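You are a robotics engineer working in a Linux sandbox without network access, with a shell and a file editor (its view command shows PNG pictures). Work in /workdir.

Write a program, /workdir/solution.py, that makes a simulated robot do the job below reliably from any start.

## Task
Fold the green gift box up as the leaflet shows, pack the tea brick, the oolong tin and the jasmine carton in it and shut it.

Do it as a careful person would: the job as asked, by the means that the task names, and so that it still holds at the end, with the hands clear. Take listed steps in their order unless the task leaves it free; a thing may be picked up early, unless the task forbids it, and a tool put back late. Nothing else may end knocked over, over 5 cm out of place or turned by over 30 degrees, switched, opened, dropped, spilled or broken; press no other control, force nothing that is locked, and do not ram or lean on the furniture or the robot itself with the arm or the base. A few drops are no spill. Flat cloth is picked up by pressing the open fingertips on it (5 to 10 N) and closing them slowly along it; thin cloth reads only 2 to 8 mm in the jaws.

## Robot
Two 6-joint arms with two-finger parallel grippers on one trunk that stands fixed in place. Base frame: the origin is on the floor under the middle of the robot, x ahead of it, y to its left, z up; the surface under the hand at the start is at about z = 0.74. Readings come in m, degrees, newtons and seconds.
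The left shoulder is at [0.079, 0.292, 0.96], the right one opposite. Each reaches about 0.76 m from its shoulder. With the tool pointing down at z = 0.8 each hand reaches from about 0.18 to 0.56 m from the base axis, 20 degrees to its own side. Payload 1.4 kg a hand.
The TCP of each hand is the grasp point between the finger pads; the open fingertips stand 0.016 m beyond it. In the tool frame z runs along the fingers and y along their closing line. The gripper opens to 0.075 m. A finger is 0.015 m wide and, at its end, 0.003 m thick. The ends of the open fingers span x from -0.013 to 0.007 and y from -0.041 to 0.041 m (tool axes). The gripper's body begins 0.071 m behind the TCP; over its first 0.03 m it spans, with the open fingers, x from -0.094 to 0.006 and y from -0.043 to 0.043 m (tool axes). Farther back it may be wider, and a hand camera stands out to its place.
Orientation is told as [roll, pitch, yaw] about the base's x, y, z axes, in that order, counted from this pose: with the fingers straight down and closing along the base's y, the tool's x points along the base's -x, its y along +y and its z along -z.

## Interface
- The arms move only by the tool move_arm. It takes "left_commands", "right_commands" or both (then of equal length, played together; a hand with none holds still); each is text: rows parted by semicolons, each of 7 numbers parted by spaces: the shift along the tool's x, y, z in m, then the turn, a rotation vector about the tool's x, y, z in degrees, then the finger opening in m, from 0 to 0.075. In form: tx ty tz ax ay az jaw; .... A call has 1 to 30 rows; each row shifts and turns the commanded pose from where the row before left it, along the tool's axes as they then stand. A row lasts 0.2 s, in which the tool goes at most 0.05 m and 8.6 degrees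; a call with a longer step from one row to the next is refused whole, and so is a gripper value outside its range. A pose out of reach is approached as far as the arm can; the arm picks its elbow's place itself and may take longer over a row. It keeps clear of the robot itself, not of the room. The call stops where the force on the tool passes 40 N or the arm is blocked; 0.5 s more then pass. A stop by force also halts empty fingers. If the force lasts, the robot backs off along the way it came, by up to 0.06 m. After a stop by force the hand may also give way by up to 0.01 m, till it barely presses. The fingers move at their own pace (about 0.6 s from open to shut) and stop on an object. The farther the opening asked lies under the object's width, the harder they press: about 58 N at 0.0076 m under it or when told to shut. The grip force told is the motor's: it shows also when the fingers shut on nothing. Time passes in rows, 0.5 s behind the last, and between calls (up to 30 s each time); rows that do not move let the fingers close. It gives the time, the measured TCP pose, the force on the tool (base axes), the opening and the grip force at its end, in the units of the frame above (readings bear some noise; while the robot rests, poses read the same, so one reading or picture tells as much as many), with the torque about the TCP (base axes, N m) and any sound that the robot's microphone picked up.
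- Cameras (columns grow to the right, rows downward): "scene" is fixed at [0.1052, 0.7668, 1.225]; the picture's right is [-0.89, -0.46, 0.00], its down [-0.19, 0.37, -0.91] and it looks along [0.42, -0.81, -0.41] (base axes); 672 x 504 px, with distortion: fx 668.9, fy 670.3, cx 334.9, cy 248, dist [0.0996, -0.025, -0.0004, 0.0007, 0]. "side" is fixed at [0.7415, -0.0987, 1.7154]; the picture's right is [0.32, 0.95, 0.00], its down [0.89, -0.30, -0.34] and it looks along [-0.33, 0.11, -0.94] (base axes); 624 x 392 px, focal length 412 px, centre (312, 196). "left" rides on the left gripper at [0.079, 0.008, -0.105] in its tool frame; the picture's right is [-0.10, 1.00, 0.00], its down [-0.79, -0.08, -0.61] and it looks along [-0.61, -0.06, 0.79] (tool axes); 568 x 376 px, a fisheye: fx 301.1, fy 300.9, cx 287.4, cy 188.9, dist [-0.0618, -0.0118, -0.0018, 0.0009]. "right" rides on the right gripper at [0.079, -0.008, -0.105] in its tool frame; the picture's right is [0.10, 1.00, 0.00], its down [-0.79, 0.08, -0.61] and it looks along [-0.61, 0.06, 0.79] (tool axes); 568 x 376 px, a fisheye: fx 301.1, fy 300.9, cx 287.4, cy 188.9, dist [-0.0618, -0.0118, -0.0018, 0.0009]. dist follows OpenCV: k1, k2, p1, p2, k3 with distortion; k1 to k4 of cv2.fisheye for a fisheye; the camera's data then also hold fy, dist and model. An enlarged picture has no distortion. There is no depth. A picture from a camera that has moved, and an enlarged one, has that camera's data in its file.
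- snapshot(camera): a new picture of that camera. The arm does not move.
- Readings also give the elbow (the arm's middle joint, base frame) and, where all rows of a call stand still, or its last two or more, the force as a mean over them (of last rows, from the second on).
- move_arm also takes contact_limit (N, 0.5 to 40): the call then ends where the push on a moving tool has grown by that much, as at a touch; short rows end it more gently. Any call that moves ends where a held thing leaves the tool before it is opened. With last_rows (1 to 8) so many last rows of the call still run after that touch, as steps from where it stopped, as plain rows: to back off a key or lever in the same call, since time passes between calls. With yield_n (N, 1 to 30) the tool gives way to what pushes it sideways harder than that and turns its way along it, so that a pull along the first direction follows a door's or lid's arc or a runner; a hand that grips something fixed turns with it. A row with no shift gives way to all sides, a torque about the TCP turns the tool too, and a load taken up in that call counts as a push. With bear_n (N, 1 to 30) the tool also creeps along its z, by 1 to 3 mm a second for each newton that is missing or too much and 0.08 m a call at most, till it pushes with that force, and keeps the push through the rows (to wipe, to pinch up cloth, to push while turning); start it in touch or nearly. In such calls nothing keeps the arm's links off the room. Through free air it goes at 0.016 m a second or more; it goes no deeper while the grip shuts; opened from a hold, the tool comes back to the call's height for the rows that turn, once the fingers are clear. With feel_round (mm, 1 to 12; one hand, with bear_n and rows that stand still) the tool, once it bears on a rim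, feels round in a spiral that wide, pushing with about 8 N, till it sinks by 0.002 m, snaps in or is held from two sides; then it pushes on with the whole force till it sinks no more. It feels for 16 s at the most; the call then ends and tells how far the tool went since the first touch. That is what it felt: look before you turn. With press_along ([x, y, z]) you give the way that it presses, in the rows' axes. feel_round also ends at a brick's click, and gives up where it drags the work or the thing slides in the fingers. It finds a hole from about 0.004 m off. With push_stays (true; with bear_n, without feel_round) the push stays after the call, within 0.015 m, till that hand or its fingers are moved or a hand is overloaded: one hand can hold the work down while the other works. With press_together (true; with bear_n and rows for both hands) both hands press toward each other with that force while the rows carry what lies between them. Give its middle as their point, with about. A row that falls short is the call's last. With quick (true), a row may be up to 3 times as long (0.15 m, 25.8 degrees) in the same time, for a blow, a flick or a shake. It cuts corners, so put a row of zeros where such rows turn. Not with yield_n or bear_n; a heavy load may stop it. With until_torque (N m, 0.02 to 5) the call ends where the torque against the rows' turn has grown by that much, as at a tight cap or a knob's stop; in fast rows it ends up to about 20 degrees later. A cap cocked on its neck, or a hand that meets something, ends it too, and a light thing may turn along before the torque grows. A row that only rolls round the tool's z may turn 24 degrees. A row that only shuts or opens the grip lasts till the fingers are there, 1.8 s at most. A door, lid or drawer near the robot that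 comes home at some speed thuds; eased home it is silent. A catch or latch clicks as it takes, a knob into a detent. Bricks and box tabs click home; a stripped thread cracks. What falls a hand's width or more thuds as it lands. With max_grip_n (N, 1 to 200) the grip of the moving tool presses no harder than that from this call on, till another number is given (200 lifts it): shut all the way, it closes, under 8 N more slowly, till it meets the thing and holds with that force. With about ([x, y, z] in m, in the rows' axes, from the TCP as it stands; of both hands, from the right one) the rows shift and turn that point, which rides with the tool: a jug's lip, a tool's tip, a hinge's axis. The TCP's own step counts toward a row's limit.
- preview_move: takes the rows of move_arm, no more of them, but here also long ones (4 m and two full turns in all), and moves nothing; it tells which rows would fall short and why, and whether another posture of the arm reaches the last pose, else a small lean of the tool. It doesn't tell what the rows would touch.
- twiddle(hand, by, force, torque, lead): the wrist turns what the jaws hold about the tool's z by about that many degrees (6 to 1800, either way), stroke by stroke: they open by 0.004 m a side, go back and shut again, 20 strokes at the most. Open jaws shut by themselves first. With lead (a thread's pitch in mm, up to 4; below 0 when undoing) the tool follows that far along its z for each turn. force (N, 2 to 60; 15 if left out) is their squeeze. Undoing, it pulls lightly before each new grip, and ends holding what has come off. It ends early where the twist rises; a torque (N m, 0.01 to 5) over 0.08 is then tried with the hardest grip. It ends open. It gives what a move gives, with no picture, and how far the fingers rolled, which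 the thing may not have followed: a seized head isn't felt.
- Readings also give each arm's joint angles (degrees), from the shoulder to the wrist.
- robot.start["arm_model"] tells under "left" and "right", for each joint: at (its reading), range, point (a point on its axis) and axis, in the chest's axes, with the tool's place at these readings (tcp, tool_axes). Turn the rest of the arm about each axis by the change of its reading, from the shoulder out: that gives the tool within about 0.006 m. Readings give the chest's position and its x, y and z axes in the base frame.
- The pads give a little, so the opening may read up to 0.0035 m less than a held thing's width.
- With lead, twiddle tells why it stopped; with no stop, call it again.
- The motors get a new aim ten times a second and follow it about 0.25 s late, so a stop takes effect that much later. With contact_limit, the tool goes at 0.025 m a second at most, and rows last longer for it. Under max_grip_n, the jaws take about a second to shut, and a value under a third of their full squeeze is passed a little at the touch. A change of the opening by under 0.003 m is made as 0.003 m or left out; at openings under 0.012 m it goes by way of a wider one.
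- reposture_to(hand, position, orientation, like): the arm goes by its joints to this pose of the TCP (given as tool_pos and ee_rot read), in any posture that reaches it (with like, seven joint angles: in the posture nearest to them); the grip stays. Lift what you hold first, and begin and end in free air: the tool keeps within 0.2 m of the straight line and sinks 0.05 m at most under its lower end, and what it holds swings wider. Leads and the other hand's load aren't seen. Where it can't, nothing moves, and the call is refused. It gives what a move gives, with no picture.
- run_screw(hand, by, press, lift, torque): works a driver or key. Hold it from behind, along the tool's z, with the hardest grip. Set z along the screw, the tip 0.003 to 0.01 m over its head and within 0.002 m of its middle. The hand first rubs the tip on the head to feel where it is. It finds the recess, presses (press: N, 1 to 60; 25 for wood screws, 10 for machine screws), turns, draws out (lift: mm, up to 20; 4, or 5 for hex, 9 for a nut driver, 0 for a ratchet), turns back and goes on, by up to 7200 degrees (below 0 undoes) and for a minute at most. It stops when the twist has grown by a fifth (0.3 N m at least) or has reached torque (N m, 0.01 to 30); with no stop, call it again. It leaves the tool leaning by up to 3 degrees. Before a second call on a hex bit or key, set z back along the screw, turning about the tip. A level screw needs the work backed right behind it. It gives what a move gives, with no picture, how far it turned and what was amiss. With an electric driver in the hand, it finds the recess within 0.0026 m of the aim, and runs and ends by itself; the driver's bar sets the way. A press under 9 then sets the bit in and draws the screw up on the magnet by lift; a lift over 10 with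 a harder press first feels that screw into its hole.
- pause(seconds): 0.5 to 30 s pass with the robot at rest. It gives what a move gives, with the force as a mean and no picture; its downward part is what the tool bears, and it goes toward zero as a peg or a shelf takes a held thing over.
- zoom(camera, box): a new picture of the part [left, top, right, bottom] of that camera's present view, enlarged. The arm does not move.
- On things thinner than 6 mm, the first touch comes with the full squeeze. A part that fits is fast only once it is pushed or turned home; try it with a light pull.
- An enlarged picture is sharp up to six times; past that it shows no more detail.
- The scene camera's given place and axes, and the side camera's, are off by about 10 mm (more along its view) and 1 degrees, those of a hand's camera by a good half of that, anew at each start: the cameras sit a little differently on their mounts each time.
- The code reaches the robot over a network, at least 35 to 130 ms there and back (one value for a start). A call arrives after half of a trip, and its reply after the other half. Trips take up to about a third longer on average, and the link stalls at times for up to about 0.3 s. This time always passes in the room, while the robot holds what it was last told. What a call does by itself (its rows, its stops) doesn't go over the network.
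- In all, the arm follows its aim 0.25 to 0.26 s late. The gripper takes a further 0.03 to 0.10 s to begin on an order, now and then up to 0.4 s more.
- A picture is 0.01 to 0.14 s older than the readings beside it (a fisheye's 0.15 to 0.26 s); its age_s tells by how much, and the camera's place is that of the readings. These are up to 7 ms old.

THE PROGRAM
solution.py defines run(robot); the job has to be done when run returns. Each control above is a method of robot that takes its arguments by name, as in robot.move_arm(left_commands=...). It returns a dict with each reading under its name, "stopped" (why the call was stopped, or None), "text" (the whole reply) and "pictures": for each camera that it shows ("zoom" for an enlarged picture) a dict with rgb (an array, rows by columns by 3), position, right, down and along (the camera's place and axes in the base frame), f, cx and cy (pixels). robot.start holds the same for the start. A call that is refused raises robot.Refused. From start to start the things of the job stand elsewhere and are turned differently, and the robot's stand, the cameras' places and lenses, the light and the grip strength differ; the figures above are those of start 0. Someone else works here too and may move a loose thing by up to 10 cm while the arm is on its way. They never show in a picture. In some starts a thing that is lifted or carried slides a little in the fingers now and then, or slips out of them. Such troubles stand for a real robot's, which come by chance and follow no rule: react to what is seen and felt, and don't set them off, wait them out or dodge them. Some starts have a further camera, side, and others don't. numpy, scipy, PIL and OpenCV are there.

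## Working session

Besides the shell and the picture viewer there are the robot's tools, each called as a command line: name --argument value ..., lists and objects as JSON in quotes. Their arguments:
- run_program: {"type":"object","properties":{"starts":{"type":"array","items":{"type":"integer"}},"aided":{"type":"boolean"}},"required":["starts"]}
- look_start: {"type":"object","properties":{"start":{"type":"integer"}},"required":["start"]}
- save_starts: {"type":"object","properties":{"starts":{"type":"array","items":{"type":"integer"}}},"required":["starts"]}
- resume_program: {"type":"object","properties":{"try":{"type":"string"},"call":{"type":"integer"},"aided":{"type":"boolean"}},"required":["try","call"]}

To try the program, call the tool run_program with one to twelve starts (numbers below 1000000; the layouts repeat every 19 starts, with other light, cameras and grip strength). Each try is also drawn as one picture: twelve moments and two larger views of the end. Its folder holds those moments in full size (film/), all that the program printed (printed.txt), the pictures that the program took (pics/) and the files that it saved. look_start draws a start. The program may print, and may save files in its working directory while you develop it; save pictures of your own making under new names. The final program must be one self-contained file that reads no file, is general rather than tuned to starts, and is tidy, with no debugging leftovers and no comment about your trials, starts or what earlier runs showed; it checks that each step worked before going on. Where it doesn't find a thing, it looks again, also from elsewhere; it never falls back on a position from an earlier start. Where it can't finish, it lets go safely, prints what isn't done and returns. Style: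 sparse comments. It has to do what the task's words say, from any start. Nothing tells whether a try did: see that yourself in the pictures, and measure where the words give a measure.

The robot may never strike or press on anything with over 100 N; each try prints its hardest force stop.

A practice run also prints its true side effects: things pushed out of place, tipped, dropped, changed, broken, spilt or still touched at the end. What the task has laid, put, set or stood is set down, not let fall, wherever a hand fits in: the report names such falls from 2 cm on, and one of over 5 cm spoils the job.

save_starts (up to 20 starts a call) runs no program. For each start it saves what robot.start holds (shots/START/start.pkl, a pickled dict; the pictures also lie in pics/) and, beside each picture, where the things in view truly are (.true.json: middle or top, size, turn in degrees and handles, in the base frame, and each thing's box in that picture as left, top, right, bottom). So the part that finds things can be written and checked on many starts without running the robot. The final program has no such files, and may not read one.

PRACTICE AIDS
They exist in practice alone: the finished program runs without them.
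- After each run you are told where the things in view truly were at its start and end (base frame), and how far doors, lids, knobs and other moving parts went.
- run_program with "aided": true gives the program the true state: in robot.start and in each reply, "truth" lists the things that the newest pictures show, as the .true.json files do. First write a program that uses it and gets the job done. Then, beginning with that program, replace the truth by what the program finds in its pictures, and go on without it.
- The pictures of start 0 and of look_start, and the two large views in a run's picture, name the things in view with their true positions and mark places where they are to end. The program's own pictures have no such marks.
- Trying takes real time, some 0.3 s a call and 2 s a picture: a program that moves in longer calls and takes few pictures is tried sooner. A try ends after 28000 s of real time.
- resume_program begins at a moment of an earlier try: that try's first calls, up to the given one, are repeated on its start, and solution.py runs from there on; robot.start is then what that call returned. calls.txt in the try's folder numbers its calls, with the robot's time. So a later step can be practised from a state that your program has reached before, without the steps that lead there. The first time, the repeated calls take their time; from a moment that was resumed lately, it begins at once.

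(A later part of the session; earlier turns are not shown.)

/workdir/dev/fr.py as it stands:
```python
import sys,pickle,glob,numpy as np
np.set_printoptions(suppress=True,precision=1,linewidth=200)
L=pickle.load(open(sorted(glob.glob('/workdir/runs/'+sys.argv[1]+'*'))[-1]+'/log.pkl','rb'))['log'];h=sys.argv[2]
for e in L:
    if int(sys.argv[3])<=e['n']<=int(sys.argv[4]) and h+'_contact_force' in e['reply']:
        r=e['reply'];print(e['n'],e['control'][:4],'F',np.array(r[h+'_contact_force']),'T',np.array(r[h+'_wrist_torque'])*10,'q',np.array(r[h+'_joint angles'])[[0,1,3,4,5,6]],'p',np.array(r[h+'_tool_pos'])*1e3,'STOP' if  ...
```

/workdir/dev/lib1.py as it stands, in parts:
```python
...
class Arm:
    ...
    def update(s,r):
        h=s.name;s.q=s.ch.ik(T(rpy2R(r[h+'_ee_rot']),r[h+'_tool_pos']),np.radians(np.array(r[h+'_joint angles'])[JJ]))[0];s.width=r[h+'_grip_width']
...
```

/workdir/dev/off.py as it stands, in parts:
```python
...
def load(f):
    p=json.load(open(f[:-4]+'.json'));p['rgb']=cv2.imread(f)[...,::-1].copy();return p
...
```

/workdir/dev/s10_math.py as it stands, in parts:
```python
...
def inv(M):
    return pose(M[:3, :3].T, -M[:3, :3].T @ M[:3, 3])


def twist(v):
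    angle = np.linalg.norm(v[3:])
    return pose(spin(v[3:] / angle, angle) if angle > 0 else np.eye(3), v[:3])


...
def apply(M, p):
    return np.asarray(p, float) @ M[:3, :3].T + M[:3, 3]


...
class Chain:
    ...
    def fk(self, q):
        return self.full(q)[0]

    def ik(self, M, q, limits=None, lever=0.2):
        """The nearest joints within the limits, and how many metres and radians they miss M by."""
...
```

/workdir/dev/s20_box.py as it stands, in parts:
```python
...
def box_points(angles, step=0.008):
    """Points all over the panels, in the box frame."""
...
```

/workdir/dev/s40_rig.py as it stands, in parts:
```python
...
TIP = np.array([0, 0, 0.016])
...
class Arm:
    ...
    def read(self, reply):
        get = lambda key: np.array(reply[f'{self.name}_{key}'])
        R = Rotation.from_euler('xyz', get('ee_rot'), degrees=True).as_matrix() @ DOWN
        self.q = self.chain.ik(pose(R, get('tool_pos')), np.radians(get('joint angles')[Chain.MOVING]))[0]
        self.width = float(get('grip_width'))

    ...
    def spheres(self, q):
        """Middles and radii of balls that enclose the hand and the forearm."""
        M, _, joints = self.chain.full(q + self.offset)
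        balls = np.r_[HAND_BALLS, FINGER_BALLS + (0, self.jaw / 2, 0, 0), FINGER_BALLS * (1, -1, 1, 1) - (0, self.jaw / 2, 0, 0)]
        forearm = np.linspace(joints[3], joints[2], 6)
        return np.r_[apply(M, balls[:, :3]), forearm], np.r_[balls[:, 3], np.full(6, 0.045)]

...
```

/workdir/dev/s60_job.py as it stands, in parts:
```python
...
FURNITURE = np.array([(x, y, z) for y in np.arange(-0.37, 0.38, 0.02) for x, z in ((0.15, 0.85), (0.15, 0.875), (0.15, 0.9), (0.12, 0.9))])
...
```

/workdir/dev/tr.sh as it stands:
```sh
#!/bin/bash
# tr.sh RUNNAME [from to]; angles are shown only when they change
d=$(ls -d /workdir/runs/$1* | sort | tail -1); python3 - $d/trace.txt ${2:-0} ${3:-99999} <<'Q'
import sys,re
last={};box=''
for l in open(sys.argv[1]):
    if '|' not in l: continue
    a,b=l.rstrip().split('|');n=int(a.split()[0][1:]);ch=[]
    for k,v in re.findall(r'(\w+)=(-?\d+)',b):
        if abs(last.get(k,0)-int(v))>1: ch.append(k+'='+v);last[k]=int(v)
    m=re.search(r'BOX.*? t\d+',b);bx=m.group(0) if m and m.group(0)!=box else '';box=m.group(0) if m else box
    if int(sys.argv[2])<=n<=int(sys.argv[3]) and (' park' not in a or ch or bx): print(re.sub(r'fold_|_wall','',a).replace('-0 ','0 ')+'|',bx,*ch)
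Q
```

run_program --starts '[16,18,0,7,10]' --aided true

```text
start 16: the program ran to its end; ended at 1076 s after 663 calls; force stops 0; side effects: none; picture: runs/074_start16/film.png
truly, at the start (base frame, m): green gift box middle [0.438, 0.034, 0.741], turned -65.0 degrees; tea brick middle [0.368, 0.323, 0.75], turned -80.0 degrees; green gift box inside top [0.441, 0.036, 0.743], turned -65.0 degrees; oolong tin middle [0.623, 0.285, 0.751], turned -4.0 degrees; jasmine carton middle [0.481, -0.369, 0.751], turned 85.0 degrees; green gift box right front ear middle [0.411, -0.103, 0.741], turned to -0.0 degrees (shut 90.0, open 0.0); green gift box left inner wall middle [0.36, 0.204, 0.741], turned to 0.0 degrees (shut 90.0, open 0.0); green gift box left wall top middle [0.373, 0.175, 0.741], turned to 0.0 degrees (shut 90.0, open 0.0); green gift box front wall middle [0.363, 0.0, 0.741], turned to 0.0 degrees (shut 90.0, open 0.0); green gift box left outer wall middle [0.386, 0.146, 0.741], turned to -0.0 degrees (shut 90.0, open 0.0); green gift box left front ear middle [0.316, 0.103, 0.741], turned to -0.0 degrees (shut 90.0, open 0.0); green gift box left back ear middle [0.464, 0.172, 0.741], turned to 0.0 degrees (shut 90.0, open 0.0); green gift box right outer wall middle [0.489, -0.077, 0.741], turned to -0.0 degrees (shut 90.0, open 0.0); green gift box right wall top middle [0.503, -0.106, 0.741], turned to 0.0 degrees (shut 90.0, open 0.0); green gift box right inner wall middle [0.516, -0.135, 0.741], turned to 0.0 degrees (shut 90.0, open 0.0); green gift box left lid wing middle [0.544, 0.197, 0.741], turned to 0.0 degrees (shut 90.0, open 0.0)
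truly, at the end (base frame, m): green gift box middle [0.418, 0.184, 0.741], turned -91.0 degrees; tea brick middle [0.422, 0.227, 0.753], turned -98.0 degrees; green gift box inside top [0.422, 0.184, 0.743], turned -91.0 degrees; oolong tin middle [0.424, 0.181, 0.754], turned -98.0 degrees; jasmine carton middle [0.4, 0.132, 0.754], turned 92.0 degrees; green gift box tuck flap middle [0.409, 0.184, 0.894], turned to 78.3 degrees (shut 90.0, open 0.0); green gift box lid middle [0.453, 0.183, 0.849], turned to 20.2 degrees (shut 90.0, open 0.0); green gift box left lid wing middle [0.434, 0.265, 0.842], turned to 92.1 degrees (shut 90.0, open 0.0); green gift box right lid wing middle [0.431, 0.102, 0.842], turned to 91.8 degrees (shut 90.0, open 0.0); green gift box left wall top middle [0.419, 0.274, 0.8], turned to 81.0 degrees (shut 90.0, open 0.0); green gift box front wall middle [0.364, 0.185, 0.77], turned to 90.2 degrees (shut 90.0, open 0.0); green gift box right wall top middle [0.416, 0.094, 0.8], turned to 83.7 degrees (shut 90.0, open 0.0); green gift box left front ear middle [0.389, 0.275, 0.769], turned to 89.5 degrees (shut 90.0, open 0.0); green gift box left inner wall middle [0.419, 0.27, 0.772], turned to 98.2 degrees (shut 90.0, open 0.0); green gift box left outer wall middle [0.419, 0.277, 0.771], turned to 89.6 degrees (shut 90.0, open 0.0); green gift box right inner wall middle [0.416, 0.098, 0.772], turned to 95.6 degrees (shut 90.0, open 0.0)
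truly, parts that move: green gift box right front ear turns from 90 (shut) to 0 (open) degrees: -0 at the start, -28 to 144.6 on the way, 89.5 at the end; green gift box left inner wall turns from 90 (shut) to 0 (open) degrees: 0 at the start, -0.5 to 109.3 on the way, 98.2 at the end; green gift box left wall top turns from 90 (shut) to 0 (open) degrees: 0 at the start, -0.6 to 99.3 on the way, 81 at the end; green gift box front wall turns from 90 (shut) to 0 (open) degrees: 0 at the start, 0 to 148.6 on the way, 90.2 at the end; green gift box left outer wall turns from 90 (shut) to 0 (open) degrees: -0 at the start, -0 to 90.5 on the way, 89.6 at the end; green gift box left front ear turns from 90 (shut) to 0 (open) degrees: -0 at the start, -28 to 158.1 on the way, 89.5 at the end; green gift box left back ear turns from 90 (shut) to 0 (open) degrees: 0 at the start, -35.3 to 148.8 on the way, 89.5 at the end; green gift box right outer wall turns from 90 (shut) to 0 (open) degrees: -0 at the start, -0 to 90.5 on the way, 89.5 at the end
fix 1.3 -9.3 -1.1
#154 404 5 -173 ; #154 placed 405 -4 739 -173.0 fix 1.3 -9.3 -1.1 misfit 1.8 11
#169 tuck=4; #184 ; #199 tuck=13; #222 back=62; #250 back=88 Lbe=-17 Rbe=-17; #265 front=7; #280 front=15 back=74; #295 406 -3 -174 front=24; #321 408 -4 -173 front=88 Lfe=-13 Rfe=-13 Lbe=-13 Rbe=-13; #333 367 10 -89 ; #357 front=78 Rfe=85 Rbe=91; #381 back=77 Lfe=94 Lbe=88; TEXT #408 ['click, click']
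#419 371 11 -88 front=89 back=88 Rfe=90 Rout=90 Rtop=83 Rinn=96; TEXT #450 ['click, click']
#459 371 10 -87 Lfe=90 Lout=90 Ltop=80 Linn=99; #475 ; #493 ; #511 370 6 -86 ; #534 369 5 -85 tuck=9 Rwin=92; #556 368 3 -83 Lwin=93; #568 366 10 -88 ; #591 369 9 -86 lid=-13 tuck=66; #619 346 1 -97 back=91 lid=15 tuck=73; #630 375 66 -93 lid=19 tuck=78; #641 401 128 -92 ; TEXT #642 ['right hand out of reach, approached as far as the arm can: row 13 (row 13: the arm would meet the other arm; short by 0.023 m and ']
TEXT #643 ['right hand out of reach, approached as far as the arm can: row 1 (row 1: the arm would meet the other arm; short by 0.031 m and 6.']
TEXT #644 ['right hand out of reach, approached as far as the arm can: row 1 (row 1: the arm would meet the other arm; short by 0.03 m and 6.0']
HITCH #644 the way of the right hand is blocked [('turn_box', 872)]
TEXT #646 ['right hand out of reach, approached as far as the arm can: row 1 (row 1: the arm would meet the other arm; short by 0.013 m and 1.']
#652 415 165 -90 ; TEXT #653 ['right hand out of reach, approached as far as the arm can: row 12 (row 12: the arm would meet the other arm; short by 0.013 m and ']
TEXT #654 ['right hand out of reach, approached as far as the arm can: row 1 (row 1: the arm would meet the other arm; short by 0.026 m and 5.']
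TEXT #655 ['right hand out of reach, approached as far as the arm can: row 1 (row 1: the arm would meet the other arm; short by 0.023 m and 5.']
HITCH #655 the way of the right hand is blocked [('turn_box', 872)]
TEXT #657 ['right hand out of reach, approached as far as the arm can: row 1 (row 1: the arm would meet the other arm; short by 0.012 m and 1.']
#663 418 184 -91 ; GIVEUP the box could not be turned to the robot [('main', 1454), ('shut_lid', 1341), ('repeat', 1205), ('shut', 1332), ('square_box', 1277), ('repeat', 1211)]

start 18: the program ran to its end; ended at 102 s after 71 calls; force stops 0; side effects: none; picture: runs/074_start18/film.png
truly, at the start (base frame, m): green gift box middle [0.481, -0.115, 0.741], turned -92.0 degrees; tea brick middle [0.684, 0.079, 0.75], turned -168.0 degrees; green gift box inside top [0.485, -0.115, 0.743], turned -92.0 degrees; oolong tin middle [0.497, 0.244, 0.751], turned 143.0 degrees; jasmine carton middle [0.418, -0.413, 0.751], turned -86.0 degrees; green gift box right front ear middle [0.394, -0.225, 0.741], turned to -0.0 degrees (shut 90.0, open 0.0); green gift box front wall middle [0.398, -0.111, 0.741], turned to 0.0 degrees (shut 90.0, open 0.0); green gift box right outer wall middle [0.476, -0.237, 0.741], turned to -0.0 degrees (shut 90.0, open 0.0); green gift box right wall top middle [0.474, -0.269, 0.741], turned to 0.0 degrees (shut 90.0, open 0.0); green gift box right inner wall middle [0.473, -0.301, 0.741], turned to 0.0 degrees (shut 90.0, open 0.0); green gift box left front ear middle [0.404, 0.002, 0.741], turned to -0.0 degrees (shut 90.0, open 0.0); green gift box left inner wall middle [0.489, 0.072, 0.741], turned to 0.0 degrees (shut 90.0, open 0.0); green gift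 box right back ear middle [0.558, -0.232, 0.741], turned to 0.0 degrees (shut 90.0, open 0.0); green gift box left wall top middle [0.487, 0.04, 0.741], turned to 0.0 degrees (shut 90.0, open 0.0); green gift box left outer wall middle [0.486, 0.008, 0.741], turned to -0.0 degrees (shut 90.0, open 0.0); green gift box back wall middle [0.564, -0.118, 0.741], turned to -0.0 degrees (shut 90.0, open 0.0)
truly, at the end (base frame, m): green gift box middle [0.481, -0.115, 0.741], turned -92.0 degrees; tea brick middle [0.699, 0.05, 0.75], turned 174.0 degrees; green gift box inside top [0.485, -0.115, 0.743], turned -92.0 degrees; oolong tin middle [0.464, 0.42, 0.751], turned 93.0 degrees; jasmine carton middle [0.405, -0.438, 0.751], turned -87.0 degrees; green gift box right front ear middle [0.394, -0.225, 0.741], turned to -0.0 degrees (shut 90.0, open 0.0); green gift box front wall middle [0.398, -0.111, 0.741], turned to 0.0 degrees (shut 90.0, open 0.0); green gift box right outer wall middle [0.476, -0.237, 0.741], turned to -0.0 degrees (shut 90.0, open 0.0); green gift box right wall top middle [0.474, -0.269, 0.741], turned to 0.0 degrees (shut 90.0, open 0.0); green gift box right inner wall middle [0.473, -0.301, 0.741], turned to 0.0 degrees (shut 90.0, open 0.0); green gift box left front ear middle [0.404, 0.002, 0.741], turned to -0.0 degrees (shut 90.0, open 0.0); green gift box left inner wall middle [0.489, 0.072, 0.741], turned to 0.0 degrees (shut 90.0, open 0.0); green gift box right back ear middle [0.558, -0.232, 0.741], turned to 0.0 degrees (shut 90.0, open 0.0); green gift box left wall top middle [0.487, 0.04, 0.741], turned to 0.0 degrees (shut 90.0, open 0.0); green gift box back wall middle [0.564, -0.118, 0.741], turned to -0.0 degrees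 (shut 90.0, open 0.0); green gift box left outer wall middle [0.486, 0.008, 0.741], turned to -0.0 degrees (shut 90.0, open 0.0)
truly, parts that move: green gift box right front ear turns from 90 (shut) to 0 (open) degrees: -0 at the start, -0 to -0 on the way, -0 at the end; green gift box front wall turns from 90 (shut) to 0 (open) degrees: 0 at the start, 0 to 0 on the way, 0 at the end; green gift box right outer wall turns from 90 (shut) to 0 (open) degrees: -0 at the start, -0 to -0 on the way, -0 at the end; green gift box right wall top turns from 90 (shut) to 0 (open) degrees: 0 at the start, 0 to 0 on the way, 0 at the end; green gift box right inner wall turns from 90 (shut) to 0 (open) degrees: 0 at the start, 0 to 0 on the way, 0 at the end; green gift box left front ear turns from 90 (shut) to 0 (open) degrees: -0 at the start, -0 to -0 on the way, -0 at the end; green gift box left inner wall turns from 90 (shut) to 0 (open) degrees: 0 at the start, 0 to 0 on the way, 0 at the end; green gift box right back ear turns from 90 (shut) to 0 (open) degrees: 0 at the start, 0 to 0 on the way, 0 at the end
HITCH #65 the left hand cannot reach a pose that it needs [('stow', 1236), ('shift', 1069), ('take', 1050)]
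HITCH #67 the left hand cannot reach a pose that it needs [('stow', 1236), ('shift', 1069), ('take', 1050)]
HITCH #69 the left hand cannot reach a pose that it needs [('stow', 1236), ('shift', 1069), ('take', 1050)]
GIVEUP the tea brick could not be set aside [('main', 1454), ('clear_table', 1240), ('repeat', 1211)]

start 0: the program ran to its end; ended at 1094 s after 700 calls; force stops 0; side effects: none; picture: runs/074_start0/film.png
truly, at the start (base frame, m): green gift box middle [0.4, 0.003, 0.741], turned -146.0 degrees; tea brick middle [0.49, 0.307, 0.75], turned 99.0 degrees; green gift box inside top [0.403, 0.0, 0.743], turned -146.0 degrees; oolong tin middle [0.44, 0.221, 0.751], turned -76.0 degrees; jasmine carton middle [0.355, -0.276, 0.751], turned 75.0 degrees; green gift box right outer wall middle [0.299, -0.065, 0.741], turned to -0.0 degrees (shut 90.0, open 0.0); green gift box right back ear middle [0.352, -0.128, 0.741], turned to 0.0 degrees (shut 90.0, open 0.0); green gift box right wall top middle [0.272, -0.083, 0.741], turned to -0.0 degrees (shut 90.0, open 0.0); green gift box right inner wall middle [0.246, -0.101, 0.741], turned to -0.0 degrees (shut 90.0, open 0.0); green gift box front wall middle [0.354, 0.072, 0.741], turned to 0.0 degrees (shut 90.0, open 0.0); green gift box left front ear middle [0.449, 0.135, 0.741], turned to -0.0 degrees (shut 90.0, open 0.0); green gift box right front ear middle [0.26, 0.007, 0.741], turned to -0.0 degrees (shut 90.0, open 0.0); green gift box back wall middle [0.447, -0.065, 0.741], turned to -0.0 degrees (shut 90.0, open 0.0); green gift box right lid wing middle [0.408, -0.191, 0.741], turned to 0.0 degrees (shut 90.0, open 0.0); green gift box left outer wall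 middle [0.502, 0.072, 0.741], turned to -0.0 degrees (shut 90.0, open 0.0); green gift box lid middle [0.493, -0.133, 0.741], turned to -0.0 degrees (shut 90.0, open 0.0)
truly, at the end (base frame, m): green gift box middle [0.432, 0.192, 0.741], turned -79.0 degrees; tea brick middle [0.413, 0.235, 0.753], turned 105.0 degrees; green gift box inside top [0.436, 0.193, 0.743], turned -79.0 degrees; oolong tin middle [0.407, 0.237, 0.774], turned -75.0 degrees; jasmine carton middle [0.438, 0.137, 0.754], turned 100.0 degrees; green gift box tuck flap middle [0.434, 0.192, 0.9], turned to 77.4 degrees (shut 90.0, open 0.0); green gift box left lid wing middle [0.436, 0.275, 0.845], turned to 92.8 degrees (shut 90.0, open 0.0); green gift box lid middle [0.472, 0.199, 0.85], turned to 14.0 degrees (shut 90.0, open 0.0); green gift box right lid wing middle [0.467, 0.117, 0.845], turned to 94.5 degrees (shut 90.0, open 0.0); green gift box left wall top middle [0.415, 0.28, 0.8], turned to 80.0 degrees (shut 90.0, open 0.0); green gift box front wall middle [0.379, 0.181, 0.77], turned to 89.9 degrees (shut 90.0, open 0.0); green gift box left front ear middle [0.385, 0.274, 0.769], turned to 89.5 degrees (shut 90.0, open 0.0); green gift box right wall top middle [0.45, 0.103, 0.8], turned to 89.5 degrees (shut 90.0, open 0.0); green gift box left inner wall middle [0.416, 0.277, 0.772], turned to 99.2 degrees (shut 90.0, open 0.0); green gift box left outer wall middle [0.414, 0.284, 0.771], turned to 89.6 degrees (shut 90.0, open 0.0); green gift box right front ear middle [0.42, 0.097, 0.769], turned to 89.5 degrees (shut 90.0, open 0.0)
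truly, parts that move: green gift box right outer wall turns from 90 (shut) to 0 (open) degrees: -0 at the start, -0 to 90.5 on the way, 89.5 at the end; green gift box right back ear turns from 90 (shut) to 0 (open) degrees: 0 at the start, -31.1 to 148.9 on the way, 89.5 at the end; green gift box right wall top turns from 90 (shut) to 0 (open) degrees: -0 at the start, -0 to 96.9 on the way, 89.5 at the end; green gift box right inner wall turns from 90 (shut) to 0 (open) degrees: -0 at the start, -0 to 111.2 on the way, 89.7 at the end; green gift box front wall turns from 90 (shut) to 0 (open) degrees: 0 at the start, 0 to 149.3 on the way, 89.9 at the end; green gift box left front ear turns from 90 (shut) to 0 (open) degrees: -0 at the start, -31.1 to 151.4 on the way, 89.5 at the end; green gift box right front ear turns from 90 (shut) to 0 (open) degrees: -0 at the start, -31.1 to 147.6 on the way, 89.5 at the end; green gift box back wall turns from 90 (shut) to 0 (open) degrees: -0 at the start, -0.1 to 147.7 on the way, 91.1 at the end
earm leant on something, up to 7 N']
TEXT #411 ['the left forearm leant on something, up to 4 N']
TEXT #412 ['the left forearm leant on something, up to 5 N']
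TEXT #413 ['the left forearm leant on something, up to 5 N']
TEXT #414 ['the left forearm leant on something, up to 6 N']
TEXT #415 ['the left forearm leant on something, up to 6 N']
TEXT #417 ['the left forearm leant on something, up to 5 N']
#425 382 6 -94 Lout=52 Ltop=55 Linn=63; TEXT #438 ['the left forearm leant on something, up to 4 N']
TEXT #439 ['the left forearm leant on something, up to 4 N']
TEXT #440 ['the left forearm leant on something, up to 5 N']
TEXT #441 ['the left forearm leant on something, up to 5 N']
TEXT #442 ['the left forearm leant on something, up to 6 N']
TEXT #443 ['the left forearm leant on something, up to 5 N']
TEXT #444 ['the left forearm leant on something, up to 5 N']
TEXT #446 ['the left forearm leant on something, up to 8 N']
TEXT #447 ['the left forearm leant on something, up to 4 N']
TEXT #448 ['the left forearm leant on something, up to 7 N']
TEXT #449 ['the left forearm leant on something, up to 8 N']
TEXT #450 ['the left forearm leant on something, up to 7 N']
TEXT #451 ['the left forearm leant on something, up to 8 N']
TEXT #452 ['the left forearm leant on something, up to 7 N']
TEXT #453 ['the left forearm leant on something, up to 5 N', 'click, click']
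TEXT #454 ['the left forearm leant on something, up to 8 N']
TEXT #455 ['the left forearm leant on something, up to 7 N']
TEXT #456 ['the left forearm leant on something, up to 5 N']
#463 391 10 -98 Lout=90 Ltop=80 Linn=100; #475 372 2 -90 ; #491 375 -12 -92 ; #505 370 0 -90 ; #521 372 -51 -103 ; #535 373 -1 -90 ; #551 375 1 -84 ; #565 369 2 -89 ; #587 367 2 -90 tuck=8 Rwin=95; #609 366 1 -89 Lwin=93; #632 368 1 -87 lid=-8 tuck=66; #660 339 -10 -104 back=91 lid=13 tuck=77; #671 379 50 -96 lid=16; #682 408 121 -89 ; TEXT #688 ['right hand out of reach, approached as far as the arm can: row 3 (row 3: the arm would meet the other arm; short by 0.006 m and 0.']
HITCH #688 a move was stopped [('turn_box', 881)]
TEXT #690 ['right hand out of reach, approached as far as the arm can: row 1 (row 1: the arm would meet the other arm; short by 0.013 m and 1.']
#696 432 192 -79 ; HITCH #696 the right hand cannot reach a pose that it needs [('turn_box', 872)]
#700 ; GIVEUP the box could not be turned to the robot [('main', 1454), ('shut_lid', 1341), ('repeat', 1205), ('shut', 1332), ('square_box', 1277), ('repeat', 1211)]

start 7: the program ran to its end; ended at 1020 s after 618 calls; force stops 0; side effects: none; picture: runs/074_start7/film.png
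truly, at the start (base frame, m): green gift box middle [0.433, 0.088, 0.741], turned -45.0 degrees; tea brick middle [0.289, 0.392, 0.75], turned -87.0 degrees; green gift box inside top [0.436, 0.091, 0.743], turned -45.0 degrees; oolong tin middle [0.515, 0.417, 0.751], turned 96.0 degrees; jasmine carton middle [0.51, -0.273, 0.751], turned -119.0 degrees; green gift box front wall middle [0.374, 0.03, 0.741], turned to 0.0 degrees (shut 90.0, open 0.0); green gift box left front ear middle [0.295, 0.112, 0.741], turned to -0.0 degrees (shut 90.0, open 0.0); green gift box left inner wall middle [0.302, 0.221, 0.741], turned to 0.0 degrees (shut 90.0, open 0.0); green gift box left wall top middle [0.325, 0.198, 0.741], turned to 0.0 degrees (shut 90.0, open 0.0); green gift box left outer wall middle [0.347, 0.175, 0.741], turned to -0.0 degrees (shut 90.0, open 0.0); green gift box right front ear middle [0.455, -0.05, 0.741], turned to -0.0 degrees (shut 90.0, open 0.0); green gift box left back ear middle [0.412, 0.226, 0.741], turned to 0.0 degrees (shut 90.0, open 0.0); green gift box left lid wing middle [0.479, 0.277, 0.741], turned to 0.0 degrees (shut 90.0, open 0.0); green gift box right outer wall middle [0.519, 0.0, 0.741], turned to -0.0 degrees (shut 90.0, open 0.0); green gift box back wall middle [0.493, 0.146, 0.741], turned to -0.0 degrees (shut 90.0, open 0.0); green gift box right wall top middle [0.542, -0.023, 0.741], turned to 0.0 degrees (shut 90.0, open 0.0)
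truly, at the end (base frame, m): green gift box middle [0.445, 0.199, 0.741], turned -61.0 degrees; tea brick middle [0.418, 0.24, 0.753], turned -71.0 degrees; green gift box inside top [0.449, 0.201, 0.743], turned -61.0 degrees; oolong tin middle [0.441, 0.198, 0.754], turned 114.0 degrees; jasmine carton middle [0.459, 0.148, 0.754], turned -62.0 degrees; green gift box tuck flap middle [0.403, 0.176, 0.86], turned to 65.2 degrees (shut 90.0, open 0.0); green gift box left lid wing middle [0.405, 0.27, 0.819], turned to 91.2 degrees (shut 90.0, open 0.0); green gift box lid middle [0.457, 0.206, 0.835], turned to 47.0 degrees (shut 90.0, open 0.0); green gift box left wall top middle [0.401, 0.278, 0.8], turned to 85.8 degrees (shut 90.0, open 0.0); green gift box front wall middle [0.398, 0.173, 0.77], turned to 89.8 degrees (shut 90.0, open 0.0); green gift box left front ear middle [0.374, 0.263, 0.769], turned to 89.5 degrees (shut 90.0, open 0.0); green gift box right lid wing middle [0.484, 0.128, 0.819], turned to 92.6 degrees (shut 90.0, open 0.0); green gift box left inner wall middle [0.403, 0.275, 0.772], turned to 93.5 degrees (shut 90.0, open 0.0); green gift box left outer wall middle [0.399, 0.281, 0.771], turned to 89.5 degrees (shut 90.0, open 0.0); green gift box left back ear middle [0.427, 0.293, 0.769], turned to 89.5 degrees (shut 90.0, open 0.0); green gift box right wall top middle [0.489, 0.121, 0.8], turned to 81.3 degrees (shut 90.0, open 0.0)
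truly, parts that move: green gift box front wall turns from 90 (shut) to 0 (open) degrees: 0 at the start, -0.2 to 148.8 on the way, 89.8 at the end; green gift box left front ear turns from 90 (shut) to 0 (open) degrees: -0 at the start, -28.7 to 154.1 on the way, 89.5 at the end; green gift box left inner wall turns from 90 (shut) to 0 (open) degrees: 0 at the start, -0.1 to 107.8 on the way, 93.5 at the end; green gift box left wall top turns from 90 (shut) to 0 (open) degrees: 0 at the start, -0.2 to 99.5 on the way, 85.8 at the end; green gift box left outer wall turns from 90 (shut) to 0 (open) degrees: -0 at the start, -0 to 90.5 on the way, 89.5 at the end; green gift box right front ear turns from 90 (shut) to 0 (open) degrees: -0 at the start, -28.7 to 147.4 on the way, 89.5 at the end; green gift box left back ear turns from 90 (shut) to 0 (open) degrees: 0 at the start, -38.7 to 147.3 on the way, 89.5 at the end; green gift box left lid wing turns from 90 (shut) to 0 (open) degrees: 0 at the start, 0 to 154.9 on the way, 91.2 at the end
fix 3.7 -3.2 -1.0
#135 400 0 -178 ; #135 placed 404 -3 739 -178.0 fix 3.7 -3.2 -1.0 misfit 1.6 6
#150 tuck=6; #165 tuck=14; #188 back=63; #215 back=89 Lbe=-19 Rbe=-19; #230 front=5; #245 front=14 back=75; #260 front=23; #286 front=89 Lfe=-13 Rfe=-13 Lbe=-16 Rbe=-16; #298 362 6 -90 ; #322 front=76 Rfe=87 Rbe=87; #346 Lfe=91 Lbe=87; TEXT #380 ['click, click']
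#389 364 7 -89 front=89 back=88 Rout=90 Rtop=81 Rinn=98; TEXT #420 ['click, click']
#429 Lout=90 Ltop=80 Linn=99; #445 ; #463 ; #481 363 0 -88 ; #505 tuck=9 Rwin=93; #527 357 -1 -87 Lwin=92; #550 lid=-12 tuck=65; #578 383 15 -71 back=91 lid=40 Ltop=86 Linn=94; #589 408 75 -69 ; #600 429 138 -65 lid=44; TEXT #606 ['right hand out of reach, approached as far as the arm can: row 4 (row 4: the arm would meet the other arm; short by 0.017 m and 1.']
HITCH #606 a move was stopped [('turn_box', 881)]
TEXT #608 ['right hand out of reach, approached as far as the arm can: row 1 (row 1: the arm would meet the other arm; short by 0.014 m and 1.']
#614 445 199 -61 lid=47; HITCH #614 the right hand cannot reach a pose that it needs [('turn_box', 872)]
#618 ; GIVEUP the box could not be turned to the robot [('main', 1454), ('shut_lid', 1341), ('repeat', 1205), ('shut', 1332), ('square_box', 1277), ('repeat', 1211)]

start 10: the program ran to its end; ended at 1040 s after 656 calls; force stops 0; side effects: none; picture: runs/074_start10/film.png
truly, at the start (base frame, m): green gift box middle [0.323, -0.007, 0.741], turned -83.0 degrees; tea brick middle [0.539, 0.239, 0.75], turned 44.0 degrees; green gift box inside top [0.327, -0.007, 0.743], turned -83.0 degrees; oolong tin middle [0.276, 0.282, 0.751], turned -34.0 degrees; jasmine carton middle [0.23, -0.263, 0.751], turned -2.0 degrees; green gift box front wall middle [0.241, -0.017, 0.741], turned to 0.0 degrees (shut 90.0, open 0.0); green gift box right front ear middle [0.256, -0.13, 0.741], turned to -0.0 degrees (shut 90.0, open 0.0); green gift box left inner wall middle [0.3, 0.178, 0.741], turned to 0.0 degrees (shut 90.0, open 0.0); green gift box left wall top middle [0.304, 0.146, 0.741], turned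 to 0.0 degrees (shut 90.0, open 0.0); green gift box right outer wall middle [0.338, -0.129, 0.741], turned to -0.0 degrees (shut 90.0, open 0.0); green gift box left outer wall middle [0.308, 0.114, 0.741], turned to -0.0 degrees (shut 90.0, open 0.0); green gift box right wall top middle [0.342, -0.161, 0.741], turned to 0.0 degrees (shut 90.0, open 0.0); green gift box left back ear middle [0.39, 0.116, 0.741], turned to 0.0 degrees (shut 90.0, open 0.0); green gift box left front ear middle [0.228, 0.095, 0.741], turned to -0.0 degrees (shut 90.0, open 0.0); green gift box back wall middle [0.405, 0.003, 0.741], turned to -0.0 degrees (shut 90.0, open 0.0); green gift box right inner wall middle [0.346, -0.192, 0.741], turned to 0.0 degrees (shut 90.0, open 0.0)
truly, at the end (base frame, m): green gift box middle [0.463, 0.155, 0.741], turned -76.0 degrees; tea brick middle [0.437, 0.197, 0.753], turned 97.0 degrees; green gift box inside top [0.467, 0.156, 0.743], turned -76.0 degrees; oolong tin middle [0.447, 0.154, 0.754], turned -81.0 degrees; jasmine carton middle [0.48, 0.105, 0.754], turned -75.0 degrees; green gift box tuck flap middle [0.415, 0.143, 0.855], turned to 67.6 degrees (shut 90.0, open 0.0); green gift box left lid wing middle [0.442, 0.234, 0.817], turned to 91.7 degrees (shut 90.0, open 0.0); green gift box lid middle [0.475, 0.158, 0.833], turned to 49.1 degrees (shut 90.0, open 0.0); green gift box left wall top middle [0.441, 0.243, 0.8], turned to 81.2 degrees (shut 90.0, open 0.0); green gift box left front ear middle [0.412, 0.235, 0.769], turned to 89.5 degrees (shut 90.0, open 0.0); green gift box front wall middle [0.411, 0.142, 0.77], turned to 90.8 degrees (shut 90.0, open 0.0); green gift box left inner wall middle [0.442, 0.239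, 0.772], turned to 98.0 degrees (shut 90.0, open 0.0); green gift box left outer wall middle [0.44, 0.246, 0.771], turned to 89.6 degrees (shut 90.0, open 0.0); green gift box right lid wing middle [0.482, 0.077, 0.817], turned to 94.0 degrees (shut 90.0, open 0.0); green gift box left back ear middle [0.47, 0.25, 0.769], turned to 89.5 degrees (shut 90.0, open 0.0); green gift box right wall top middle [0.485, 0.068, 0.8], turned to 80.0 degrees (shut 90.0, open 0.0)
truly, parts that move: green gift box front wall turns from 90 (shut) to 0 (open) degrees: 0 at the start, 0 to 148.8 on the way, 90.8 at the end; green gift box right front ear turns from 90 (shut) to 0 (open) degrees: -0 at the start, -29 to 148.4 on the way, 89.5 at the end; green gift box left inner wall turns from 90 (shut) to 0 (open) degrees: 0 at the start, -0.1 to 108.1 on the way, 98 at the end; green gift box left wall top turns from 90 (shut) to 0 (open) degrees: 0 at the start, -0.1 to 99.5 on the way, 81.2 at the end; green gift box right outer wall turns from 90 (shut) to 0 (open) degrees: -0 at the start, -0 to 90.5 on the way, 89.6 at the end; green gift box left outer wall turns from 90 (shut) to 0 (open) degrees: -0 at the start, -0 to 90.4 on the way, 89.6 at the end; green gift box right wall top turns from 90 (shut) to 0 (open) degrees: 0 at the start, 0 to 98.9 on the way, 80 at the end; green gift box left back ear turns from 90 (shut) to 0 (open) degrees: 0 at the start, -44.8 to 151.1 on the way, 89.5 at the end
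fix 13.7 4.7 -0.5
#142 367 -12 -175 ; #142 placed 381 -7 739 -175.0 fix 13.7 4.7 -0.5 misfit 0.6 2
#157 tuck=4; #172 tuck=10; #187 tuck=18; #209 back=62; #235 back=90 tuck=15 Lbe=-22 Rbe=-22; #250 367 -14 -176 front=7; #265 front=13 back=74; #280 front=22; #305 365 -21 -175 front=89 Lfe=-14 Rfe=-14 Lbe=-20 Rbe=-18; #317 351 -2 -91 ; #341 front=77 Rfe=88 Rbe=88; #365 Lfe=89 Lbe=90; TEXT #400 ['click, click']
#409 front=90 back=88 Rout=90 Rtop=80 Rinn=100; TEXT #435 ['click, click']
#444 356 -5 -92 Lout=90 Ltop=81 Linn=99; MOVED tea brick 13.7 4.7
#460 ; #478 357 -5 -93 ; #496 355 -9 -92 ; #520 352 -7 -93 tuck=9 Rwin=94; #542 352 -7 -94 Lwin=92; #565 350 -9 -95 lid=-13 tuck=66; #593 back=91 lid=36; #619 360 -12 -98 ; #630 401 43 -91 lid=44; #641 435 101 -85 lid=48; #652 463 155 -76 ; HITCH #652 the right hand cannot reach a pose that it needs [('turn_box', 872)]
#656 ; GIVEUP the box could not be turned to the robot [('main', 1454), ('shut_lid', 1341), ('repeat', 1205), ('shut', 1332), ('square_box', 1277), ('repeat', 1211)]
```

```bash
cd /workdir/dev; ./tr.sh 074_start16 592 614; echo; ./tr.sh 074_start10 566 588; echo; ./tr.sh 068 530 600 | grep -E "lead|follow|pin"
```

```text
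#592 pin:1142 l -85 -32 114 f 1 0 -1 g18 | 
#593 pin:1143 l -83 -32 71 f 2 0 -2 g18 | 
#594 pin:1144 l -85 -32 66 f 1 0 -2 g18 | 
#595 pin:1145 l -88 -32 63 f 3 0 -20 g18 | 
#596 lead_tuck:1173 r 41 82 221 f 0 0 0 g54 | 
#597 lead_tuck:1174 r 22 75 184 f 0 0 1 g46 |  tuck=68
#598 lead_tuck:1175 r 17 73 188 f 0 0 1 g46 |  tuck=66
#599 follow:1131 r 15 61 181 f 0 0 -1 g46 |  lid=-10 tuck=80
#600 follow:1131 r 15 46 172 f 0 0 -1 g43 |  lid=-5 tuck=91
#601 follow:1131 r 14 31 162 f 0 0 -2 g39 |  lid=2 tuck=100
#602 follow:1131 r 14 17 150 f 0 1 -2 g34 |  lid=12 tuck=109
#603 follow:1131 r 13 9 145 f -1 1 -3 g34 |  lid=18 tuck=112
#604 follow:1131 r 10 1 136 f 0 0 -2 g34 |  lid=24 tuck=119
#605 follow:1131 r 9 -10 125 f 0 -1 -2 g34 |  Lwin=96 lid=33
#606 follow:1131 r 8 -12 119 f 0 -2 -3 g34 |  lid=36 tuck=124
#607 follow:1131 r 6 -13 117 f -2 -1 -6 g34 |  tuck=127
#608 follow:1131 r 6 -13 116 f -3 -1 -7 g34 | 
#609 follow:1131 r 4 -13 113 f -4 0 -9 g34 |  Lwin=98 tuck=131
#610 follow:1131 r 3 -12 109 f -5 1 -9 g34 |  lid=39 tuck=134
#611 follow:1131 r 1 -12 105 f -3 0 -8 g36 |  lid=41 tuck=137
#612 lead_tuck:1178 r 32 -40 119 f 5 -7 5 g60 | BOX 4 -8 1 y-5 t0 Lwin=94 lid=37 tuck=78
#613 shut:1338 l -200 -34 118 f -2 0 3 g18 | BOX 4 -9 -0 y-5 t0
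#614 park:659 r 184 -53 257 f 1 0 1 g75 | BOX 6 -24 -0 y-11 t0 Lwin=92 lid=15 tuck=73

#566 pin:1142 l -88 -31 112 f 1 0 -1 g18 | 
#567 pin:1143 l -87 -32 67 f 1 0 0 g18 | 
#568 pin:1144 l -86 -33 66 f 1 0 0 g18 | 
#569 pin:1145 l -90 -35 58 f 1 0 -18 g18 | 
#570 lead_tuck:1173 r 40 78 222 f 0 0 0 g54 | 
#571 lead_tuck:1174 r 17 73 192 f 0 0 -1 g46 | 
#572 lead_tuck:1175 r 19 75 190 f 0 -1 -1 g46 | 
#573 follow:1131 r 16 60 180 f 0 0 -1 g46 |  lid=-10 tuck=80
#574 follow:1131 r 16 45 172 f -1 0 -1 g43 |  lid=-4 tuck=90
#575 follow:1131 r 16 33 163 f -1 0 -2 g39 |  tuck=99
#576 follow:1131 r 15 21 151 f -1 0 -2 g34 |  lid=10 tuck=111
#577 follow:1131 r 15 8 143 f -1 0 -3 g34 |  lid=18
#578 follow:1131 r 13 0 136 f -1 0 -3 g34 |  lid=23 tuck=116
#579 follow:1131 r 11 -11 123 f -1 -1 -3 g34 |  lid=34
#580 follow:1131 r 11 -21 112 f -1 0 -4 g34 |  Lwin=95 lid=43 tuck=114
#581 follow:1131 r 10 -28 103 f -1 1 -4 g34 |  Lwin=97 lid=52 tuck=111
#582 follow:1131 r 11 -27 101 f -1 1 -4 g34 | 
#583 follow:1131 r 10 -33 91 f -1 2 -4 g34 |  Lwin=99 lid=61 tuck=107
#584 follow:1131 r 10 -35 81 f 0 1 -2 g35 |  Lwin=103 lid=68
#585 follow:1131 r 10 -36 77 f -1 3 -4 g35 |  Lwin=106 lid=71
#586 lead_tuck:1178 r 36 -49 111 f 1 -2 2 g59 |  Lwin=100 lid=64 tuck=103
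#587 shut:1338 l -201 -34 117 f -1 0 2 g18 |  Lwin=92 lid=49 tuck=68
```

```bash
cd /workdir/dev; python3 fr.py 074_start18 left 46 63; python3 - <<'E'
import pickle,numpy as np
for run in ('074_start18','073_start18'):
  L=pickle.load(open('/workdir/runs/%s/log.pkl'%run,'rb'))['log']
  for e in L[44:64]:
    t=e['extra']['tr'].get('tea brick');print(e['n'],e['control'][:4],np.round(np.array(t['centre'])*1e3),t['yaw'],t['tilt'],'g',e['reply'].get('left_grip_width'),end=' | ')
  print()
E
./tr.sh 074_start0 476 520 | grep -E "pack|take|release" | cut -c1-110
```

```text
46 move F [-0.3  1.1 -0.1] T [-0.3  0.7 -0.5] q [ 10.6  80.7  18.7  47.9  57.9 -35.7] p [662.9 119.7 810.8] 
48 move F [ 0.  -0.8  1.6] T [-0.3  0.1  0.7] q [ 10.5  87.   17.9  40.8  58.1 -36.4] p [673.  119.9 759.6] 
49 move F [-7.9  2.   3.1] T [-1.  -1.1 -0.9] q [ 10.8  86.7  19.7  40.4  58.3 -36.6] p [667.8 117.4 752.5] 
50 move F [ 4.  -0.7 -0.8] T [ 0.1  0.2 -0.2] q [ 10.9  87.1  19.   40.4  58.4 -36.5] p [669.3 116.5 752.2] 
51 move F [ 3.7 -1.  -3.4] T [ 0.2  0.8 -0.1] q [ 10.7  87.8  17.8  41.4  58.2 -36.6] p [668.1 118.5 750.7] 
52 move F [-5.7  1.4  1.9] T [-0.4 -0.6  0. ] q [ 10.7  77.4  17.4  47.7  58.2 -35.6] p [674.2 116.5 853.1] 
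53 move F [3.9 0.8 0.7] T [ 0.5 -0.7  0.1] q [-4.4  9.  99.4 76.3 47.6 -0.7] p [ 320.7  208.2 1007.2] 
56 move F [-4.8  0.8  0.6] T [-0.5  0.6 -0.5] q [ 12.4  79.8  19.9  43.9  61.2 -30.5] p [669.6 104.2 815.8] 
58 move F [-11.8   1.    3.4] T [-0.2 -0.2  0.5] q [ 12.1  84.2  24.1  34.1  61.2 -31. ] p [677.9 105.5 760.4] 
59 move F [ 1.4 -0.3 -0.7] T [-0.4 -0.2 -0.2] q [ 12.4  83.7  25.5  33.3  61.4 -31.1] p [676.5 103.6 758.8] 
60 move F [-1.3 -0.9 -0.2] T [-0.1 -0.2  0.4] q [ 12.3  87.3  19.5  37.   61.2 -31.3] p [674.3 104.7 750.9] 
61 move F [-9.2  1.9  1.6] T [-0.6 -0.8  0. ] q [ 12.3  85.   23.3  34.6  61.5 -31.3] p [676.8 104.8 756.7] 
62 move F [-5.6  1.4  1.9] T [-0.5 -1.3 -0.2] q [ 12.3  78.   17.2  44.8  61.3 -30.7] p [679.7 103.8 852. ] 
63 move F [-2.5 -1.8 -2.3] T [-0.5 -1.4 -0.1] q [ -4.2   8.7 100.5  75.2  47.7  -0.3] p [ 319.7  207.  1004. ] 
45 snap [684.  79. 750.] -168.0 0 g None | 46 move [684.  79. 750.] -168.0 0 g 0.0749 | 47 snap [684.  79. 750.] -168.0 0 g None | 48 move [684.  79. 750.] -168.0 0 g 0.072 | 49 move [684.  79. 750.] -168.0 0 g 0.072 | 50 move [691.  67. 750.] -179.0 0 g 0.0 | 51 move [691.  67. 750.] -179.0 0 g 0.0749 | 52 move [691.  67. 750.] -179.0 0 g 0.0749 | 53 move [691.  67. 750.] -179.0 0 g 0.0749 | 54 snap [691.  67. 750.] -179.0 0 g None | 55 snap [691.  67. 750.] -179.0 0 g None | 56 move [691.  67. 750.] -179.0 0 g 0.0749 | 57 snap [691.  67. 750.] -179.0 0 g None | 58 move [691.  67. 750.] -179.0 0 g 0.072 | 59 move [691.  67. 750.] -179.0 0 g 0.072 | 60 move [699.  50. 750.] 174.0 0 g 0.0 | 61 move [699.  50. 750.] 174.0 0 g 0.0749 | 62 move [699.  50. 750.] 174.0 0 g 0.0749 | 63 move [699.  50. 750.] 174.0 0 g 0.0749 | 64 snap [699.  50. 750.] 174.0 0 g None | 
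45 move [684.  79. 750.] -168.0 0 g 0.0749 | 46 snap [684.  79. 750.] -168.0 0 g None | 47 snap [684.  79. 750.] -168.0 0 g None | 48 move [684.  79. 750.] -168.0 0 g 0.0749 | 49 snap [684.  79. 750.] -168.0 0 g None | 50 move [684.  79. 750.] -168.0 0 g 0.072 | 51 move [684.  79. 750.] -168.0 0 g 0.072 | 52 move [690.  76. 750.] -156.0 0 g 0.0397 | 53 move [379. 411. 785.] -94.0 4 g 0.0397 | 54 move [375. 411. 751.] -94.0 3 g 0.0397 | 55 move [375. 411. 750.] -94.0 0 g 0.0656 | 56 move [375. 411. 750.] -94.0 0 g 0.0656 | 57 move [375. 411. 750.] -94.0 0 g 0.0746 | 58 snap [375. 411. 750.] -94.0 0 g None | 59 snap [375. 411. 750.] -94.0 0 g None | 60 move [375. 411. 750.] -94.0 0 g 0.0 | 61 move [375. 411. 750.] -94.0 0 g 0.0 | 62 move [375. 411. 750.] -94.0 0 g 0.0 | 63 move [375. 411. 750.] -94.0 0 g 0.0 | 64 move [375. 411. 750.] -94.0 0 g 0.0 | 
#476 take:1050 l -407 110 82 f 0 1 -2 g75 | 
#478 take:1054 l -404 106 11 f 0 1 -2 g72 | 
#479 take:1055 l -405 104 5 f 0 1 -1 g72 | 
#480 take:1056 l -405 106 7 f 0 1 -2 g40 | 
#481 pack:1084 l -32 -13 84 f 0 1 0 g40 | BOX 16 7 -0 y-4 t0
#482 pack:1085 l -30 -11 85 f 0 1 0 g40 | 
#483 pack:1086 l -30 -12 15 f 0 1 -1 g40 | BOX 15 4 -0 y-3 t0
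#484 pack:1087 l -31 -13 12 f 0 1 -4 g40 | BOX 14 3 -0 y-3 t0
#485 release:1064 l -30 -13 11 f 0 1 -1 g46 | BOX 14 2 -0 y-3 t0
#486 release:1065 l -31 -14 95 f 0 -1 2 g46 | 
#506 take:1050 l -401 -12 79 f 0 2 -2 g74 | 
#508 take:1054 l -403 -11 11 f 0 2 -5 g74 | 
#509 take:1055 l -403 -12 7 f 0 2 -4 g74 | 
#510 take:1056 l -404 -12 7 f 0 2 -3 g40 | 
#511 pack:1084 l 29 -13 84 f 0 0 0 g40 | BOX 66 17 -0 y-17 t0 back=90 lid=11
#512 pack:1085 l 29 -10 85 f 0 0 0 g40 | 
#513 pack:1086 l 45 8 42 f 1 2 -9 g40 | BOX 66 16 -0 y-17 t0
#514 pack:1087 l 27 12 39 f -1 0 -8 g40 | 
#515 release:1064 l 10 3 28 f 0 0 -5 g46 | BOX 59 8 2 y-15 t1
#516 release:1065 l -7 -12 96 f 1 -1 2 g46 | BOX 51 2 -0 y-13 t0 lid=7
```

```bash
cd /workdir/dev; cat t19.py | head -30; cat > col.py <<'E'
"col.py RUN HAND CALL...: which of the hand's balls come nearest to the box and trunk along a call's commanded path"
import sys,pickle,glob
exec(''.join(open(f).read() for f in sorted(glob.glob('s[0-9]*_*.py'))))
D=pickle.load(open(glob.glob('/workdir/runs/'+sys.argv[1]+'*')[0]+'/log.pkl','rb'));L={e['n']:e for e in D['log']};h=sys.argv[2]
st={}
for e in D['log'][:3]: st.update(e['reply'])
arm=Arm(h,{**st,'arm_model':D['model'],'chest position':[0,0,.96]})
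for n in map(int,sys.argv[3:]):
    e,p=L[n],L[n-1];arm.offset=e['arms'][h]['offset'];arm.jaw=e['arms'][h]['jaw'];q=p['arms'][h]['goal'];M=arm.chain.fk(q);P=apply(e['box'],box_points(e['extra']['angles']));T=cKDTree(P)
    for r in e['args'][h+'_commands'].split(';'):
        v=np.array(r.split(),float);M=M@twist(np.r_[v[:3],np.radians(v[3:6])]);q=arm.chain.ik(M,q)[0];m,rad=arm.spheres(q);d,j=T.query(m);i=np.argmin(d-rad);f=cKDTree(FURNITURE).query(m)[0]-rad
        print(n,'tip',np.round(apply(inv(e['box']),apply(arm.chain.fk(q+arm.offset),TIP))*1e3),'ball',i,'gap %.0f'%((d-rad)[i]*1e3),np.round(apply(inv(e['box']),P[j[i]])*1e3),'trunk',np.argmin(f),'%.0f'%(f.min()*1e3),np.round(np.degrees(q)))
E
python3 col.py 074_start0 left 511 | cut -c1-130
```

```text
from off import *
def rd(name): return glob.glob('/workdir/runs/'+name+'*')[0]
def shots(name):
    "[(log entry, picture data)] for all pictures of a run"
    d=rd(name);L=pickle.load(open(d+'/log.pkl','rb'));E=[e for e in L['log'] if e['control'] in('snapshot','zoom')]
    F=sorted([f for f in glob.glob(d+'/pics/*.png') if not os.path.basename(f).startswith('000')],key=lambda s:int(os.path.basename(s).split('_')[0]))
    assert len(E)==len(F),(len(E),len(F))
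    return L,list(zip(E,F))
class Rb:
    def __init__(s,L): s.start={**L['log'][0]['reply'],'arm_model':L['model'],'chest position':[0,0,.96]}
if __name__=='__main__':
  L,S=shots('071_start0');j=Job(Rb(L));t=L['log'][5]['extra']['tr']['green gift box'];j.calibration.moved(flat_pose(*t['centre'][:2],t['yaw']))
  V={}
  for e,f in S:
    h=e['args']['camera']
    if h in ARMS and e['n']<22:
        a=j.arms[h];a.q=e['arms'][h]['q'];p=Picture(load(f));fin=L['log'][20]['arms'][h]
        cam=inv(j.box)@a.chain.fk(a.q+fin['offset'])@inv(a.chain.fk(a.q))@p.pose@twist(fin['mount']);c,info,n=fit_flat(p,cam);c,info,n=fit_flat(p,c,(8,5,3,3))
        V[e['n']]=h,a.q,p,c,info;d=untwist(inv(cam)@c);print(e['n'],h,n,'d',fm(d[:3]*1e3),fm(np.degrees(d[3:]),'%.2f'),'sd',fm(np.sqrt(np.diag(np.linalg.inv(info)))*1e3))
511 tip [-403.  -10.   22.] ball 4 gap 227 [-130.   48.  140.] trunk 10 53 [-22.  14. 145.  -8.  79. -23.]
511 tip [-403.  -11.   38.] ball 4 gap 227 [-130.   48.  140.] trunk 10 50 [-22.  10. 144.  -4.  79. -23.]
511 tip [-377.   -5.   44.] ball 4 gap 200 [-130.   48.  140.] trunk 10 51 [-16.   9. 143.  -2.  82. -17.]
511 tip [-350.   -0.   49.] ball 4 gap 173 [-130.   48.  140.] trunk 10 57 [-10.   8. 143.   0.  86. -12.]
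511 tip [-322.    2.   56.] ball 4 gap 147 [-130.   48.  140.] trunk 10 59 [ -4.   6. 142.   2.  89.  -7.]
511 tip [-295.    2.   62.] ball 4 gap 121 [-130.   48.  140.] trunk 10 59 [  3.   5. 142.   4.  92.  -1.]
511 tip [-268.   -1.   69.] ball 4 gap 97 [-130.   48.  140.] trunk 10 57 [  9.   4. 141.   6.  95.   4.]
511 tip [-241.   -5.   76.] ball 4 gap 77 [-130.   48.  140.] trunk 10 52 [ 15.   2. 141.   8.  98.  10.]
511 tip [-215.  -11.   83.] ball 4 gap 63 [-130.   48.  140.] trunk 10 44 [ 21.   1. 140.  10. 101.  15.]
511 tip [-190.  -20.   91.] ball 22 gap 50 [-130.   48.  140.] trunk 10 34 [ 27.  -0. 139.  12. 104.  21.]
511 tip [-168.  -12.   94.] ball 20 gap 33 [-130.   48.  140.] trunk 10 43 [ 30.   3. 135.  14. 105.  24.]
511 tip [-146.   -5.   96.] ball 20 gap 19 [-130.   48.  140.] trunk 10 51 [ 33.   7. 130.  16. 106.  27.]
511 tip [-122.    0.   97.] ball 4 gap 0 [-77.  33. 198.] trunk 10 56 [ 36.  10. 125.  18. 107.  30.]
511 tip [-98.   4.  97.] ball 4 gap -19 [-69.  31. 205.] trunk 10 59 [ 39.  14. 120.  21. 109.  33.]
511 tip [-73.   5.  96.] ball 4 gap -22 [-54.  31. 205.] trunk 10 61 [ 42.  18. 116.  23. 110.  36.]
511 tip [-47.   4.  95.] ball 5 gap -25 [-69.  31. 205.] trunk 10 60 [ 45.  21. 111.  25. 111.  39.]
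511 tip [-21.   2.  93.] ball 4 gap -22 [  0.  31. 205.] trunk 10 57 [ 49.  25. 106.  27. 112.  42.]
511 tip [ 4. -3. 90.] ball 22 gap -16 [ 15.  40. 177.] trunk 10 51 [ 52.  28. 101.  29. 114.  45.]
511 tip [ 30. -10.  86.] ball 22 gap -8 [ 39.  40. 177.] trunk 10 44 [ 55.  32.  97.  31. 115.  48.]
```

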